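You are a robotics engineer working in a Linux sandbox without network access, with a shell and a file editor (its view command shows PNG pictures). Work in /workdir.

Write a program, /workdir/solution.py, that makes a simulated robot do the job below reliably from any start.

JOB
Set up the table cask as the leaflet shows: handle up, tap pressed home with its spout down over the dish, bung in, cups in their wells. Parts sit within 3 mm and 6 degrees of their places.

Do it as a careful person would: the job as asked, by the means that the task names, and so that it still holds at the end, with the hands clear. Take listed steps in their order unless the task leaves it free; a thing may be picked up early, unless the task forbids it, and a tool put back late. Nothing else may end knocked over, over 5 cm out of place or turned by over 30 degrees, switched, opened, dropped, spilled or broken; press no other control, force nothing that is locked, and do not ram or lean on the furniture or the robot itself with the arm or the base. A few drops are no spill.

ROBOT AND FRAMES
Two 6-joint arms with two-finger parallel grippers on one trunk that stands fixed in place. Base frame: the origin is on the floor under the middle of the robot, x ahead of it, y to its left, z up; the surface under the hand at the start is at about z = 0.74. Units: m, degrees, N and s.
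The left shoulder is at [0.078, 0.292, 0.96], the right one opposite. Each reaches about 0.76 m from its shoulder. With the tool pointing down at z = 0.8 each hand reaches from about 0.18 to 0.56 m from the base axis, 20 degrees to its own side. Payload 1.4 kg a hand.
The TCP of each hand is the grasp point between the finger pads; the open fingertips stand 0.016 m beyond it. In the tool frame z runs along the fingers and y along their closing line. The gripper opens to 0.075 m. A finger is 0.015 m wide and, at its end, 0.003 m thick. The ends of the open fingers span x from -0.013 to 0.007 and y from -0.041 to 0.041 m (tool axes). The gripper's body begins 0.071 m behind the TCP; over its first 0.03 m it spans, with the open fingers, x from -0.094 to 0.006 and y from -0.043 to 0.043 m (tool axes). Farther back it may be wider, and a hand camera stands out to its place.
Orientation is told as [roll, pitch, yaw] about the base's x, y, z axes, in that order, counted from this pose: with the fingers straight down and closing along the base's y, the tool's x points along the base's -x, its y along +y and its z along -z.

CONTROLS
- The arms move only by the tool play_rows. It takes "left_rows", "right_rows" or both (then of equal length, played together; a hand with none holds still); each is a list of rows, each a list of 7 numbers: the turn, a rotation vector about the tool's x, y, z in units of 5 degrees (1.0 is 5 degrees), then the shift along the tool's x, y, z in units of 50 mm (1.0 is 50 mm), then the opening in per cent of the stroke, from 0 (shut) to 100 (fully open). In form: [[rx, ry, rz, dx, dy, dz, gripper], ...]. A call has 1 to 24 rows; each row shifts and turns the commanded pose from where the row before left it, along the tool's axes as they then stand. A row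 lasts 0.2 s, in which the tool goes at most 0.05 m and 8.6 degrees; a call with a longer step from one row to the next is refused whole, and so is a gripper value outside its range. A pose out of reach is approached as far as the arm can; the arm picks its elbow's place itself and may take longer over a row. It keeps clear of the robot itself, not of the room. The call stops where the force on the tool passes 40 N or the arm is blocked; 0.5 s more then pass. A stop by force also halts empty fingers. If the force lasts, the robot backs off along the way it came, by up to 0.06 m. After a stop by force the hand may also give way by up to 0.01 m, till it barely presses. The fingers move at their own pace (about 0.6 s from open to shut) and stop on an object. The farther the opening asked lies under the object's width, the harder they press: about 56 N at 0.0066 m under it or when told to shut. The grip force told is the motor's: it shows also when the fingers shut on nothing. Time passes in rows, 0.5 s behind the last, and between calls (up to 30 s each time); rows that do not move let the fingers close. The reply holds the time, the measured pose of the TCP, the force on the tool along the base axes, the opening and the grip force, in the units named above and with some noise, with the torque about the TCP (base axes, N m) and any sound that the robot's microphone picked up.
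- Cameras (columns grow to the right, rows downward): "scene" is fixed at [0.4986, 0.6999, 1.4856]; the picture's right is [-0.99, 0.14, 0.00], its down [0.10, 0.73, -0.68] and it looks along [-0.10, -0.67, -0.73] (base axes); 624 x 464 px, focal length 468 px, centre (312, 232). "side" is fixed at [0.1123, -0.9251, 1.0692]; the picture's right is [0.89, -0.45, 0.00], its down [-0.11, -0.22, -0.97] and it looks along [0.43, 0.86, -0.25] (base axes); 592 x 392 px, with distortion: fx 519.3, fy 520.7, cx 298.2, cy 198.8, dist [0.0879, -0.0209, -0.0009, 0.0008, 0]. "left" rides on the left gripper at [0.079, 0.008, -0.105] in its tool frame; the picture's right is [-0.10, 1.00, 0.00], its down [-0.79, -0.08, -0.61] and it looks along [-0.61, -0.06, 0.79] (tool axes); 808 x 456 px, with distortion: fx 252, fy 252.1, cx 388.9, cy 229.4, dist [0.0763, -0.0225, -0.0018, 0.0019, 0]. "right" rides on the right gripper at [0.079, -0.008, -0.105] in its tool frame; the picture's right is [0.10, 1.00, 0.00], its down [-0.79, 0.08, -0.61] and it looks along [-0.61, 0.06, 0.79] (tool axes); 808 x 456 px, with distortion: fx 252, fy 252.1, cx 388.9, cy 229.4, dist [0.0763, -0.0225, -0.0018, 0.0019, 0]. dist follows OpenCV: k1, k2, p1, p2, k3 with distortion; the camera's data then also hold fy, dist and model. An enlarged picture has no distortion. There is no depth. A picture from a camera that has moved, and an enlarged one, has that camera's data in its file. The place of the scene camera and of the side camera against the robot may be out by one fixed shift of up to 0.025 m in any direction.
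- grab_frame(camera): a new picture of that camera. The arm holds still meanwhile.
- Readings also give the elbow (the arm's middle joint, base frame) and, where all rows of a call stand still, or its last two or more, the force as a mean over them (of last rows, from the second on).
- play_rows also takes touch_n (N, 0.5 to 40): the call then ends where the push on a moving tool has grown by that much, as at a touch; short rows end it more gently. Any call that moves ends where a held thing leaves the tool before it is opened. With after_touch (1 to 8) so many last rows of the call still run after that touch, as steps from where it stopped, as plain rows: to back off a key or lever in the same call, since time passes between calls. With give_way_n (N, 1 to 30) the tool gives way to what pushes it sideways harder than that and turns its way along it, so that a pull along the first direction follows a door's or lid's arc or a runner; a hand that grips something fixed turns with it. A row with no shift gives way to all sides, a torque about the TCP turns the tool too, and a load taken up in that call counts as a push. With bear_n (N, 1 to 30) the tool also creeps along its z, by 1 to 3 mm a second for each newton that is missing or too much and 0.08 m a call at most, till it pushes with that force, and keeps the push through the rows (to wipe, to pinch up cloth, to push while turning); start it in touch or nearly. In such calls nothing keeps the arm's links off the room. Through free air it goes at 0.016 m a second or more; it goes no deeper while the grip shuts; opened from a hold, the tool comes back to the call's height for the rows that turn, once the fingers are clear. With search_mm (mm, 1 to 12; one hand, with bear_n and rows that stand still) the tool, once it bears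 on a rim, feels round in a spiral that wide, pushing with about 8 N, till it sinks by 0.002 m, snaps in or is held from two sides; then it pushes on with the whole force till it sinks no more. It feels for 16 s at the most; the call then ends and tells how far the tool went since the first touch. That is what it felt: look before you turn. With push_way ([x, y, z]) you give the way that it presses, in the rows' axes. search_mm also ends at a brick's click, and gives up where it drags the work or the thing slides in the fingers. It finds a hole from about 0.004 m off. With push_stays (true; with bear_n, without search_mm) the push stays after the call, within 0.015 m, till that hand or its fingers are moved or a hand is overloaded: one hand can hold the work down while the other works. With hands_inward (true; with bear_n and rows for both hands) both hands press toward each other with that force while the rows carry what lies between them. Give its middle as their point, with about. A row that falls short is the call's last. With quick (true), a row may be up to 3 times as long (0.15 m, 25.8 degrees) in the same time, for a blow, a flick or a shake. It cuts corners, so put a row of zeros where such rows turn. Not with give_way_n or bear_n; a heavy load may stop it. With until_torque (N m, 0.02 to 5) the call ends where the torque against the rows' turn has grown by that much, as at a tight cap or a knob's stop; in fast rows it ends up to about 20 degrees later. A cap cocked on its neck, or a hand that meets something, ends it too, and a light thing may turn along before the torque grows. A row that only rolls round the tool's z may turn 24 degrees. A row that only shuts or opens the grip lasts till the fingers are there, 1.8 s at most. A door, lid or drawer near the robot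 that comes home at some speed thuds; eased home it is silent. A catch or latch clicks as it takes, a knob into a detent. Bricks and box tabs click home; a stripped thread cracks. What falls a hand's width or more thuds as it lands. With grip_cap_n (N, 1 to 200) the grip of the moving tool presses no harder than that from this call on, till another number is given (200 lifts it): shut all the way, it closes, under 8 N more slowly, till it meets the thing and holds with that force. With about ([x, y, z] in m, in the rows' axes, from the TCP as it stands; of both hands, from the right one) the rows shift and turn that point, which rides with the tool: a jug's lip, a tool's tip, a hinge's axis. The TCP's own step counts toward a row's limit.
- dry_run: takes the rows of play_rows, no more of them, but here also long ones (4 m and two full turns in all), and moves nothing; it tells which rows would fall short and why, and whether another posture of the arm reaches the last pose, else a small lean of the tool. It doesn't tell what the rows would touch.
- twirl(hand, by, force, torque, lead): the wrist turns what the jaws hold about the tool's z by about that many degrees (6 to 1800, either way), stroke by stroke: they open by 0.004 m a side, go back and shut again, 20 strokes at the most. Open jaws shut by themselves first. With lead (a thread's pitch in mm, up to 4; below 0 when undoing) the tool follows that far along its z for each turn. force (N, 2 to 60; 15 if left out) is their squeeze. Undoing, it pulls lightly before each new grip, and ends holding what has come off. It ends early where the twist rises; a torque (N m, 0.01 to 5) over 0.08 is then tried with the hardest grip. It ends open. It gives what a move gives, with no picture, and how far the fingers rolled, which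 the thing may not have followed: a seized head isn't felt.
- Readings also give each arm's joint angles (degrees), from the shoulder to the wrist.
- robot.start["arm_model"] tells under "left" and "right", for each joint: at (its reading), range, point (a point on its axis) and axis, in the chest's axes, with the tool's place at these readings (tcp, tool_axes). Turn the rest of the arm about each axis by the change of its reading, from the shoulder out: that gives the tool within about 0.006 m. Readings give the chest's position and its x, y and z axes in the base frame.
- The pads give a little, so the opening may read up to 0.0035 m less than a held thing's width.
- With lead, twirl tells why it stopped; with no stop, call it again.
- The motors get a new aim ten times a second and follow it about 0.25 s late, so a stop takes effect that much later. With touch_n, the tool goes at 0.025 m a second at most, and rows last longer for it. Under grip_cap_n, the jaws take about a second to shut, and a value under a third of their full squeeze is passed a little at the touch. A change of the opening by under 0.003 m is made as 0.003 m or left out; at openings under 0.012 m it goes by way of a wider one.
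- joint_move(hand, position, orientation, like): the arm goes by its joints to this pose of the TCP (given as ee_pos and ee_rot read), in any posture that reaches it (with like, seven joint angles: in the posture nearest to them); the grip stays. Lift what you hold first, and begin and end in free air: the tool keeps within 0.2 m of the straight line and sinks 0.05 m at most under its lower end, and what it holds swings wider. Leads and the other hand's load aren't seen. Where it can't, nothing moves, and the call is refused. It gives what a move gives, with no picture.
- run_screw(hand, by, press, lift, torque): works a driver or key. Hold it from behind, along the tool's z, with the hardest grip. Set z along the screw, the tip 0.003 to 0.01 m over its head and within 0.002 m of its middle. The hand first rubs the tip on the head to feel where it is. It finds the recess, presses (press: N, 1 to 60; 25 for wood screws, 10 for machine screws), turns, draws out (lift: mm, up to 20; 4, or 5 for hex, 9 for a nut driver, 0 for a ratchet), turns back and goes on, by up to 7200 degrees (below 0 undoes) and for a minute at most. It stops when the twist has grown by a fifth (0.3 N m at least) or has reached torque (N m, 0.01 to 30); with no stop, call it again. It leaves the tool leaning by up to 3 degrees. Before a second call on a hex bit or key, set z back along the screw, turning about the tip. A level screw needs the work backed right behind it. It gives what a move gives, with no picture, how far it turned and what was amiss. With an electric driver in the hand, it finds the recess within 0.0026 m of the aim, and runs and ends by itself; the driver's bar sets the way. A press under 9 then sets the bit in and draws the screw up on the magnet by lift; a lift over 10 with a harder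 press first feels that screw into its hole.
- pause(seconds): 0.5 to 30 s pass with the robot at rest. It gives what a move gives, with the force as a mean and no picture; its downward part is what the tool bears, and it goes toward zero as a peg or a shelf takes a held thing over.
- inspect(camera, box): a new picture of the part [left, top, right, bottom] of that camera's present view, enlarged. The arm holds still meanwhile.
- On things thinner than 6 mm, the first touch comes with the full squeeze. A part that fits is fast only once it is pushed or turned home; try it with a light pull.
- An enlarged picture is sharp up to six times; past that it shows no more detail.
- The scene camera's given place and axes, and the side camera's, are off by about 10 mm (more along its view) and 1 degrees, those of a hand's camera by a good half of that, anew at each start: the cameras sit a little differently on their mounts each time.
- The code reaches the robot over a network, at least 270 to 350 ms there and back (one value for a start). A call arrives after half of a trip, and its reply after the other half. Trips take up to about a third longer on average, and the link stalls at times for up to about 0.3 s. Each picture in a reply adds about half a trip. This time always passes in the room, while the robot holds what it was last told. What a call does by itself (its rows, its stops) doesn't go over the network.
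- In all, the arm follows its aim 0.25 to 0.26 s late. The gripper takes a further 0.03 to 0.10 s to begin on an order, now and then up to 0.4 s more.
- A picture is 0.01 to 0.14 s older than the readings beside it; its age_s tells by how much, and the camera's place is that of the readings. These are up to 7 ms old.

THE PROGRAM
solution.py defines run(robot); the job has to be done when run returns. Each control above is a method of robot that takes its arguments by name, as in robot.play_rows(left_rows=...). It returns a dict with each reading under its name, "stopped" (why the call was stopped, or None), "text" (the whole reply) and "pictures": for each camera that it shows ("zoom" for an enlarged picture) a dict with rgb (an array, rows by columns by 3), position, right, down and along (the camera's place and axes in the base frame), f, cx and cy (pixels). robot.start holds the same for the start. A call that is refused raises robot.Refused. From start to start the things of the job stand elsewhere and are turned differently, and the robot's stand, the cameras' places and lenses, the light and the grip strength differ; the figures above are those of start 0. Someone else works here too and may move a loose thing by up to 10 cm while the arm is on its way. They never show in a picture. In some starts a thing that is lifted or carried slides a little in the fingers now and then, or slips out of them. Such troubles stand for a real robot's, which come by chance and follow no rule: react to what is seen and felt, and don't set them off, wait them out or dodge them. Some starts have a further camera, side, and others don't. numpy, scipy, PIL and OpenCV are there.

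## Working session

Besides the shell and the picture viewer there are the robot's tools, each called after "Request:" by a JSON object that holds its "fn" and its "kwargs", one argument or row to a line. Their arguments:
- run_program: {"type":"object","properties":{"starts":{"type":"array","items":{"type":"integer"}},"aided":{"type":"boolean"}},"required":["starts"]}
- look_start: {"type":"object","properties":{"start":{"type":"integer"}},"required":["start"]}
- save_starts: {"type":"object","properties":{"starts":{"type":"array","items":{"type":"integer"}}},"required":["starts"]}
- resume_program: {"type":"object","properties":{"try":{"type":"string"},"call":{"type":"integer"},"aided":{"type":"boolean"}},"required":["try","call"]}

Start 0 reads:
t: 0.0
left_ee_pos: [0.2859, 0.1721, 1.013]
left_ee_rot: [-0.7, 0.0, -0.1]
left_contact_force: [-0.7, 0.2, 0.4]
left_wrist_torque: [0.0, 0.0, 0.01]
left_grip_width: 0.075
left_gripper_force: 0.1
left_joint angles: [25.0, 5.8, 0.0, 90.9, 82.9, 89.4, 24.9]
left_elbow: [0.102, 0.28, 1.2229]
right_ee_pos: [0.2687, -0.4561, 1.0024]
right_ee_rot: [-0.3, 0.8, -0.7]
right_contact_force: [0.6, 0.1, 0.1]
right_wrist_torque: [0.01, 0.01, -0.01]
right_grip_width: 0.075
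right_gripper_force: 0.1
right_joint angles: [-31.4, 6.1, 0.0, 93.2, 81.2, 90.7, -30.7]
right_elbow: [0.1011, -0.325, 1.2231]
chest position: [0.0002, -0.0001, 0.96]
chest axes: [[1.0, 0.0, 0.0], [0.0, 1.0, 0.0], [0.0, 0.0, 1.0]]
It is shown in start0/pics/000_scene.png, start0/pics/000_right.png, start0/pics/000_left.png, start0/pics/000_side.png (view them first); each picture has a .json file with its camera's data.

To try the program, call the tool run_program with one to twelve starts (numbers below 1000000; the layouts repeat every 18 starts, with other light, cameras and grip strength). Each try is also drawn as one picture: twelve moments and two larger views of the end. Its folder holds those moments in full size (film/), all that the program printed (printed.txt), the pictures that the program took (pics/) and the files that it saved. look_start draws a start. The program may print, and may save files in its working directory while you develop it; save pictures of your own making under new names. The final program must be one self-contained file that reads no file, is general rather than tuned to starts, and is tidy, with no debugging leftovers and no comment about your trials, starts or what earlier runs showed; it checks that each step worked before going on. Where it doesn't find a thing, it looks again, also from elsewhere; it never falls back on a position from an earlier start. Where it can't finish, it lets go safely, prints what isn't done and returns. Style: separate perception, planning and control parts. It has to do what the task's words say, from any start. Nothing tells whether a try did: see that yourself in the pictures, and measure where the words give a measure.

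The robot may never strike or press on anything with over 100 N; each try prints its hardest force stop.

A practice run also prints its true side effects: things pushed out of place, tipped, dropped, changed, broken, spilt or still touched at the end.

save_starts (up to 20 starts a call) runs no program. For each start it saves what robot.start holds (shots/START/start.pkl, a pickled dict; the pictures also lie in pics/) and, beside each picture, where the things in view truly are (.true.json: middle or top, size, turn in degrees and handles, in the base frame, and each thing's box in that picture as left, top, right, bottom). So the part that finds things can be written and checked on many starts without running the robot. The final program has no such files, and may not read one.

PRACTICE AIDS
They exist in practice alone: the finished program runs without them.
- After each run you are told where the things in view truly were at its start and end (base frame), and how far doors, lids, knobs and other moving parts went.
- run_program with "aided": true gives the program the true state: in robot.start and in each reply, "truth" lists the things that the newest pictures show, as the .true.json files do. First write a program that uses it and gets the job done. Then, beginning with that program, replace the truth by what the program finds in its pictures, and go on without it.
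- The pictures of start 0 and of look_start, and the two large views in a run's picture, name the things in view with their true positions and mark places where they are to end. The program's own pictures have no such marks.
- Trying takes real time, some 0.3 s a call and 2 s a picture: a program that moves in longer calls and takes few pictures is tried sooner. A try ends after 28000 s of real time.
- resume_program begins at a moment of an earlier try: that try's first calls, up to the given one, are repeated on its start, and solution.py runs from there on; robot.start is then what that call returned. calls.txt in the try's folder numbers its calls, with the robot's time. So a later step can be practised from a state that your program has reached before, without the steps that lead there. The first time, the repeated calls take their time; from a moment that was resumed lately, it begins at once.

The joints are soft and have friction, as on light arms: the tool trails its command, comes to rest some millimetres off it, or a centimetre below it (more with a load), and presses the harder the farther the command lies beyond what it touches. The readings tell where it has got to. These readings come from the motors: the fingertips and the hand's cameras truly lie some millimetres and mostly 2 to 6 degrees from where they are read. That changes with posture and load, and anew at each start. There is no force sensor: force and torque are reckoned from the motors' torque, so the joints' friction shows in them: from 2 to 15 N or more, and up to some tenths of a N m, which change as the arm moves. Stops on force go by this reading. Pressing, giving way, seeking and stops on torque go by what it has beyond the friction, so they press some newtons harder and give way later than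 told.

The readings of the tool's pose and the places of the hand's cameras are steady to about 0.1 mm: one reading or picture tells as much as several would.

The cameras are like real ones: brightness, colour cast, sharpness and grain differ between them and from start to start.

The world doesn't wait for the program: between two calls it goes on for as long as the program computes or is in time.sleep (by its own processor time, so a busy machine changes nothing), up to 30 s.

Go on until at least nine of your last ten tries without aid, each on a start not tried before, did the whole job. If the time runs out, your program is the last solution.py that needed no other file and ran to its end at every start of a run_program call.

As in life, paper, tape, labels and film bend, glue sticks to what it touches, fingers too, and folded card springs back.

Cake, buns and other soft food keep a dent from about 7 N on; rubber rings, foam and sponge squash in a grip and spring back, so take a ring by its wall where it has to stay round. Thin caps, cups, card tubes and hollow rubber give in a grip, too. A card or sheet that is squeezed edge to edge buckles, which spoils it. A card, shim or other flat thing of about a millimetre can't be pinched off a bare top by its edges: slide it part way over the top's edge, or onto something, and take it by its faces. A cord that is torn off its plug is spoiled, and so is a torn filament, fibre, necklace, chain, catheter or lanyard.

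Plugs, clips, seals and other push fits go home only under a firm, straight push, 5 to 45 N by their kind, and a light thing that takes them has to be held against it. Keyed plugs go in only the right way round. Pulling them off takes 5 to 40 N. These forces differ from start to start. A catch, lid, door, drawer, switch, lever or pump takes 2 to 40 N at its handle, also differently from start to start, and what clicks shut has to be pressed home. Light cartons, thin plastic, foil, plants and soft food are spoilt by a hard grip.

```bash
cd /workdir && ls -laR . | head -60 && cat start0/pics/*.json && nproc && free -g && python3 -c "import numpy, scipy, cv2, PIL; print(numpy.__version__, scipy.__version__, cv2.__version__, PIL.__version__)"; python3 --version; pip list 2>/dev/null
```

```text
.:
total 16
drwxr-xr-x  4 agent agent 4096 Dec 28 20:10 .
drwxr-xr-x 22 root  root  4096 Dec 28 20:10 ..
drwxr-xr-x  2 agent agent 4096 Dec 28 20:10 pics
drwxr-xr-x  3 agent agent 4096 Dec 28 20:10 start0

./pics:
total 8
drwxr-xr-x 2 agent agent 4096 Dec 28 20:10 .
drwxr-xr-x 4 agent agent 4096 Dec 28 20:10 ..

./start0:
total 12
drwxr-xr-x 3 agent agent 4096 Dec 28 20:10 .
drwxr-xr-x 4 agent agent 4096 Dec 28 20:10 ..
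drwxr-xr-x 2 agent agent 4096 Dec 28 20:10 pics

./start0/pics:
total 1772
drwxr-xr-x 2 agent agent   4096 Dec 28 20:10 .
drwxr-xr-x 3 agent agent   4096 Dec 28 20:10 ..
-rw-r--r-- 1 agent agent    275 Jan  1  1970 000_left.json
-rw-r--r-- 1 agent agent 565182 Jan  1  1970 000_left.png
-rw-r--r-- 1 agent agent    277 Jan  1  1970 000_right.json
-rw-r--r-- 1 agent agent 473178 Jan  1  1970 000_right.png
-rw-r--r-- 1 agent agent    197 Jan  1  1970 000_scene.json
-rw-r--r-- 1 agent agent 417977 Jan  1  1970 000_scene.png
-rw-r--r-- 1 agent agent    277 Jan  1  1970 000_side.json
-rw-r--r-- 1 agent agent 327564 Jan  1  1970 000_side.png
{"position": [0.2063, 0.181, 1.1179], "right": [0.098, 0.9951, -0.014], "down": [0.7861, -0.0687, 0.6142], "along": [0.6103, -0.0712, -0.789], "f": 252.0, "cx": 388.9, "cy": 229.4, "fy": 252.1, "dist": [0.0763, -0.0225, -0.0018, 0.0019, 0], "model": "radial", "age_s": 0.039}{"position": [0.1914, -0.4623, 1.1079], "right": [-0.0868, 0.9962, -0.006], "down": [0.7958, 0.073, 0.6011], "along": [0.5993, 0.0474, -0.7991], "f": 252.0, "cx": 388.9, "cy": 229.4, "fy": 252.1, "dist": [0.0763, -0.0225, -0.0018, 0.0019, 0], "model": "radial", "age_s": 0.042}{"position": [0.4986, 0.6999, 1.4856], "right": [-0.9901, 0.1401, 0.0], "down": [0.1028, 0.7263, -0.6797], "along": [-0.0952, -0.673, -0.7335], "f": 468.5, "cx": 312.0, "cy": 232.0, "age_s": 0.086}{"position": [0.1123, -0.9251, 1.0692], "right": [0.8935, -0.4491, 0.0], "down": [-0.113, -0.2248, -0.9678], "along": [0.4346, 0.8648, -0.2515], "f": 519.3, "cx": 298.2, "cy": 198.8, "fy": 520.7, "dist": [0.0879, -0.0209, -0.0009, 0.0008, 0], "model": "radial", "age_s": 0.053}2
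               total        used        free      shared  buff/cache   available
Mem:               3           0           3           0           0           3
Swap:              0           0           0
2.3.5 1.16.1 4.12.0 12.3.0
Python 3.13.15
```

View /workdir/start0/pics/000_scene.png

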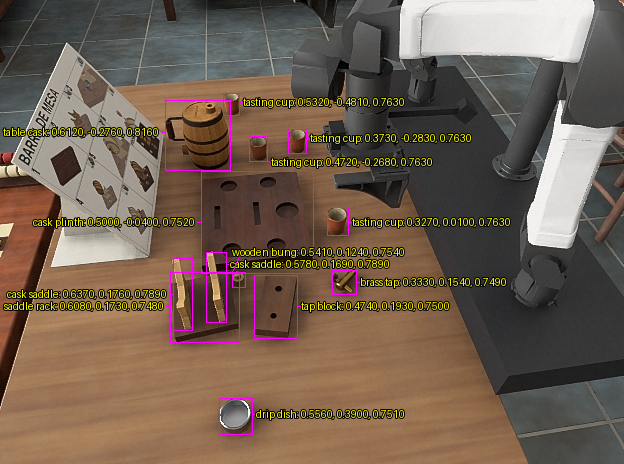

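View /workdir/start0/pics/000_right.png

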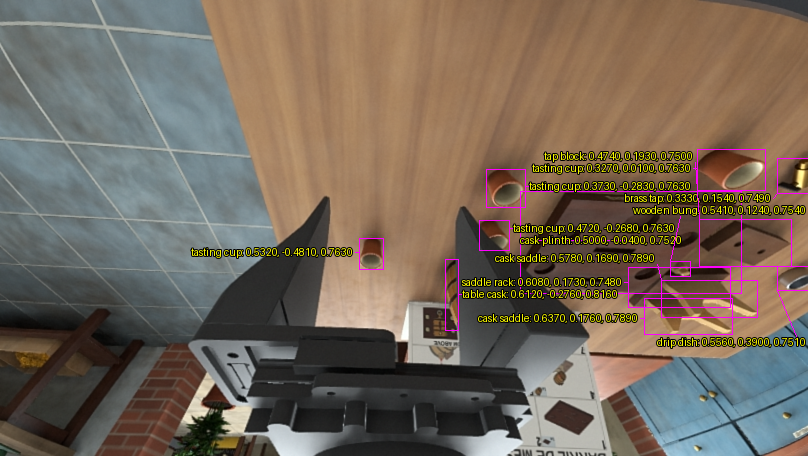

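View /workdir/start0/pics/000_left.png

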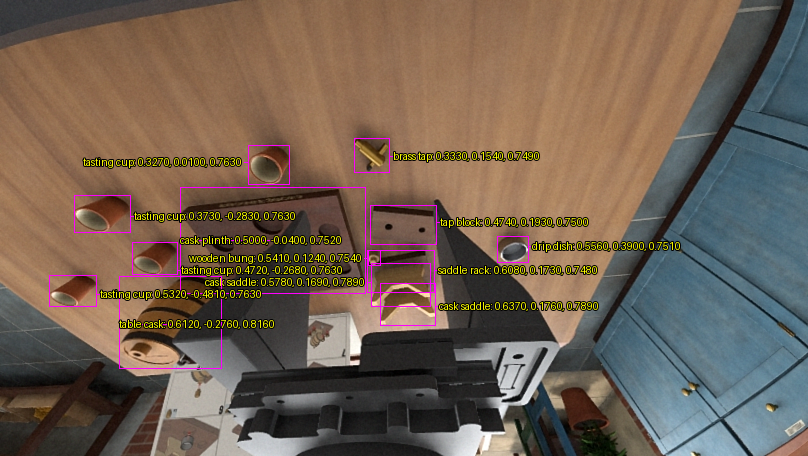

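View /workdir/start0/pics/000_side.png

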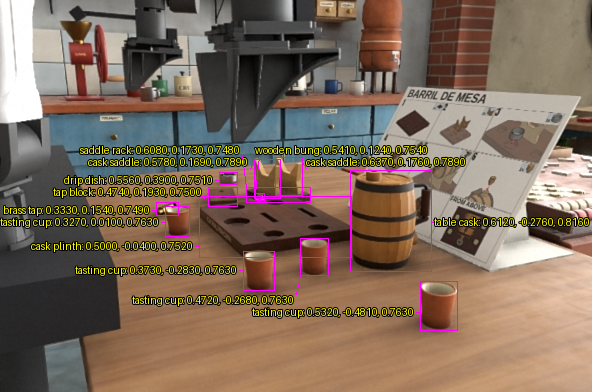

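Request:
{"fn": "save_starts", "kwargs": {
  "starts": [0,1,2,3,4,5,6,7,8,9,10,11,12,13,14,15,16,17]
}}

```text
shots/0: start.pkl, pics/000_scene.true.json, pics/000_right.true.json, pics/000_left.true.json, pics/000_side.true.json
shots/1: start.pkl, pics/000_scene.true.json, pics/000_right.true.json, pics/000_left.true.json, pics/000_side.true.json
shots/2: start.pkl, pics/000_scene.true.json, pics/000_right.true.json, pics/000_left.true.json, pics/000_side.true.json
shots/3: start.pkl, pics/000_scene.true.json, pics/000_right.true.json, pics/000_left.true.json, pics/000_side.true.json
shots/4: start.pkl, pics/000_scene.true.json, pics/000_right.true.json, pics/000_left.true.json, pics/000_side.true.json
shots/5: start.pkl, pics/000_scene.true.json, pics/000_right.true.json, pics/000_left.true.json, pics/000_side.true.json
shots/6: start.pkl, pics/000_scene.true.json, pics/000_right.true.json, pics/000_left.true.json, pics/000_side.true.json
shots/7: start.pkl, pics/000_scene.true.json, pics/000_right.true.json, pics/000_left.true.json, pics/000_side.true.json
shots/8: start.pkl, pics/000_scene.true.json, pics/000_right.true.json, pics/000_left.true.json, pics/000_side.true.json
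shots/9: start.pkl, pics/000_scene.true.json, pics/000_right.true.json, pics/000_left.true.json, pics/000_side.true.json
shots/10: start.pkl, pics/000_scene.true.json, pics/000_right.true.json, pics/000_left.true.json, pics/000_side.true.json
shots/11: start.pkl, pics/000_scene.true.json, pics/000_right.true.json, pics/000_left.true.json, pics/000_side.true.json
shots/12: start.pkl, pics/000_scene.true.json, pics/000_right.true.json, pics/000_left.true.json, pics/000_side.true.json
shots/13: start.pkl, pics/000_scene.true.json, pics/000_right.true.json, pics/000_left.true.json, pics/000_side.true.json
shots/14: start.pkl, pics/000_scene.true.json, pics/000_right.true.json, pics/000_left.true.json, pics/000_side.true.json
shots/15: start.pkl, pics/000_scene.true.json, pics/000_right.true.json, pics/000_left.true.json, pics/000_side.true.json
shots/16: start.pkl, pics/000_scene.true.json, pics/000_right.true.json, pics/000_left.true.json, pics/000_side.true.json
shots/17: start.pkl, pics/000_scene.true.json, pics/000_right.true.json, pics/000_left.true.json, pics/000_side.true.json
```

```bash
cd /workdir && ls shots/0 shots/0/pics && cat shots/0/pics/000_scene.true.json && python3 -c "
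import pickle
d=pickle.load(open('shots/0/start.pkl','rb'))
for k,v in d.items():
    if k=='pictures':
        for c,p in v.items():
            print(c,{a:(b.shape if hasattr(b,'shape') else b) for a,b in p.items()})
    else: print(k,repr(v))
"
```

```text
shots/0:
pics
start.pkl

shots/0/pics:
000_left.json
000_left.png
000_left.true.json
000_right.json
000_right.png
000_right.true.json
000_scene.json
000_scene.png
000_scene.true.json
000_side.json
000_side.png
000_side.true.json
{"time_s": 0.0, "things": [{"name": "cask plinth", "centre": [0.5, -0.04, 0.752], "size": [0.26, 0.22, 0.024], "yaw": -90.0, "tilt": 0, "foot_top_z": [0.74, 0.764], "box": [201, 171, 313, 273]}, {"name": "cask saddle", "centre": [0.578, 0.169, 0.789], "size": [0.108, 0.012, 0.084], "yaw": -83.0, "tilt": 0, "foot_top_z": [0.747, 0.831], "box": [206, 252, 226, 322]}, {"name": "cask saddle", "centre": [0.637, 0.176, 0.789], "size": [0.108, 0.012, 0.084], "yaw": -83.0, "tilt": 0, "foot_top_z": [0.747, 0.831], "box": [173, 258, 192, 330]}, {"name": "table cask", "centre": [0.612, -0.276, 0.816], "size": [0.104, 0.142, 0.152], "yaw": -94.0, "tilt": 0, "foot_top_z": [0.74, 0.892], "box": [165, 100, 230, 170]}, {"name": "wooden bung", "centre": [0.541, 0.124, 0.754], "size": [0.022, 0.022, 0.029], "yaw": -147.0, "tilt": 180, "foot_top_z": [0.74, 0.769], "box": [232, 272, 245, 287]}, {"name": "drip dish", "centre": [0.556, 0.39, 0.751], "size": [0.048, 0.048, 0.022], "yaw": -104.0, "tilt": 0, "foot_top_z": [0.74, 0.762], "box": [219, 398, 252, 434]}, {"name": "tasting cup", "centre": [0.327, 0.01, 0.763], "size": [0.044, 0.042, 0.046], "yaw": -10.0, "tilt": 0, "foot_top_z": [0.74, 0.786], "box": [327, 207, 348, 235]}, {"name": "tasting cup", "centre": [0.373, -0.283, 0.763], "size": [0.044, 0.042, 0.046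], "yaw": -23.0, "tilt": 0, "foot_top_z": [0.74, 0.786], "box": [288, 129, 306, 153]}, {"name": "tasting cup", "centre": [0.472, -0.268, 0.763], "size": [0.044, 0.042, 0.046], "yaw": 157.0, "tilt": 0, "foot_top_z": [0.74, 0.786], "box": [249, 136, 267, 161]}, {"name": "tasting cup", "centre": [0.532, -0.481, 0.763], "size": [0.044, 0.042, 0.046], "yaw": 13.0, "tilt": 0, "foot_top_z": [0.74, 0.786], "box": [223, 93, 239, 115]}, {"name": "brass tap", "centre": [0.333, 0.154, 0.749], "size": [0.024, 0.047, 0.051], "yaw": 134.0, "tilt": 90, "foot_top_z": [0.732, 0.765], "box": [332, 270, 356, 294]}, {"name": "tap block", "centre": [0.474, 0.193, 0.75], "size": [0.12, 0.06, 0.02], "yaw": -105.0, "tilt": 0, "foot_top_z": [0.74, 0.76], "box": [254, 275, 297, 338]}, {"name": "saddle rack", "centre": [0.608, 0.173, 0.748], "size": [0.12, 0.11, 0.017], "yaw": -83.0, "tilt": 0, "foot_top_z": [0.74, 0.757], "box": [170, 272, 239, 342]}]}stopped None
text 't: 0.0\nleft_ee_pos: [0.2859, 0.1721, 1.013]\nleft_ee_rot: [-0.7, 0.0, -0.1]\nleft_contact_force: [-0.7, 0.2, 0.4]\nleft_wrist_torque: [0.0, 0.0, 0.01]\nleft_grip_width: 0.075\nleft_gripper_force: 0.1\nleft_joint angles: [25.0, 5.8, 0.0, 90.9, 82.9, 89.4, 24.9]\nleft_elbow: [0.102, 0.28, 1.2229]\nright_ee_pos: [0.2687, -0.4561, 1.0024]\nright_ee_rot: [-0.3, 0.8, -0.7]\nright_contact_force: [0.6, 0.1, 0.1]\nright_wrist_torque: [0.01, 0.01, -0.01]\nright_grip_width: 0.075\nright_gripper_force: 0.1\nright_joint angles: [-31.4, 6.1, 0.0, 93.2, 81.2, 90.7, -30.7]\nright_elbow: [0.1011, -0.325, 1.2231]\nchest position: [0.0002, -0.0001, 0.96]\nchest axes: [[1.0, 0.0, 0.0], [0.0, 1.0, 0.0], [0.0, 0.0, 1.0]]'
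t 0.0
left_ee_pos [0.2859, 0.1721, 1.013]
left_ee_rot [-0.7, 0.0, -0.1]
left_contact_force [-0.7, 0.2, 0.4]
left_wrist_torque [0.0, 0.0, 0.01]
left_grip_width 0.075
left_gripper_force 0.1
left_joint angles [25.0, 5.8, 0.0, 90.9, 82.9, 89.4, 24.9]
left_elbow [0.102, 0.28, 1.2229]
right_ee_pos [0.2687, -0.4561, 1.0024]
right_ee_rot [-0.3, 0.8, -0.7]
right_contact_force [0.6, 0.1, 0.1]
right_wrist_torque [0.01, 0.01, -0.01]
right_grip_width 0.075
right_gripper_force 0.1
right_joint angles [-31.4, 6.1, 0.0, 93.2, 81.2, 90.7, -30.7]
right_elbow [0.1011, -0.325, 1.2231]
chest position [0.0002, -0.0001, 0.96]
chest axes [[1.0, 0.0, 0.0], [0.0, 1.0, 0.0], [0.0, 0.0, 1.0]]
scene {'position': (3,), 'right': (3,), 'down': (3,), 'along': (3,), 'f': 468.5, 'cx': 312.0, 'cy': 232.0, 'age_s': 0.086, 'rgb': (464, 624, 3)}
right {'position': (3,), 'right': (3,), 'down': (3,), 'along': (3,), 'f': 252.0, 'cx': 388.9, 'cy': 229.4, 'fy': 252.1, 'dist': (5,), 'model': 'radial', 'age_s': 0.042, 'rgb': (456, 808, 3)}
left {'position': (3,), 'right': (3,), 'down': (3,), 'along': (3,), 'f': 252.0, 'cx': 388.9, 'cy': 229.4, 'fy': 252.1, 'dist': (5,), 'model': 'radial', 'age_s': 0.039, 'rgb': (456, 808, 3)}
side {'position': (3,), 'right': (3,), 'down': (3,), 'along': (3,), 'f': 519.3, 'cx': 298.2, 'cy': 198.8, 'fy': 520.7, 'dist': (5,), 'model': 'radial', 'age_s': 0.053, 'rgb': (392, 592, 3)}
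arm_model {'left': {'at': [25.01, 5.83, 0.0, 90.92, 82.91, 89.36, 24.94], 'range': [[-148.0, 173.0], [-88.0, 118.0], [0.0, 0.0], [2.0, 175.0], [-88.0, 88.0], [2.0, 178.0], [-118.0, 118.0]], 'point': [[0.06, 0.3, -0.0409], [0.0781, 0.2915, 0.0], [0.0781, 0.2915, 0.0], [0.1024, 0.2802, 0.2626], [0.3293, 0.1743, 0.2934], [0.3655, 0.1575, 0.2197], [0.3297, 0.1737, 0.1841]], 'axis': [[0.0, 0.0, -1.0], [0.4228, 0.9062, 0.0], [0.0, 0.0, 0.0], [0.4228, 0.9062, 0.0], [0.4228, 0.9062, 0.0], [0.9062, -0.4228, 0.006], [-0.0007, 0.0126, 0.9999]], 'slides': [False, False, False, False, False, False, False], 'tcp': [0.2858, 0.1721, 0.0531], 'tool_axes': [[-1.0, 0.0012, -0.0008], [0.0012, 0.9999, -0.0126], [0.0007, -0.0126, -0.9999]]}, 'right': {'at': [-31.41, 6.08, 0.0, 93.24, 81.18, 90.69, -30.74], 'range': [[-148.0, 173.0], [-88.0, 118.0], [0.0, 0.0], [2.0, 175.0], [-88.0, 88.0], [2.0, 178.0], [-118.0, 118.0]], 'point': [[0.06, -0.3, -0.0409], [0.0771, -0.3104, 0.0], [0.0771, -0.3104, 0.0], [0.101, -0.325, 0.2625], [0.3156, -0.456, 0.282], [0.3487, -0.4763, 0.2077], [0.3146, -0.4559, 0.1727]], 'axis': [[0.0, 0.0, 1.0], [0.5211, 0.8535, 0.0], [0.0, 0.0, 0.0], [0.5211, 0.8535, 0.0], [0.5211, 0.8535, 0.0], [-0.8535, 0.5211, 0.0088], [-0.0138, -0.0056, -0.9999]], 'slides': [False, False, False, False, False, False, False], 'tcp': [0.2688, -0.4561, 0.0424], 'tool_axes': [[-0.9998, 0.0117, 0.0137], [0.0116, 0.9999, -0.0058], [-0.0138, -0.0056, -0.9999]]}}
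```

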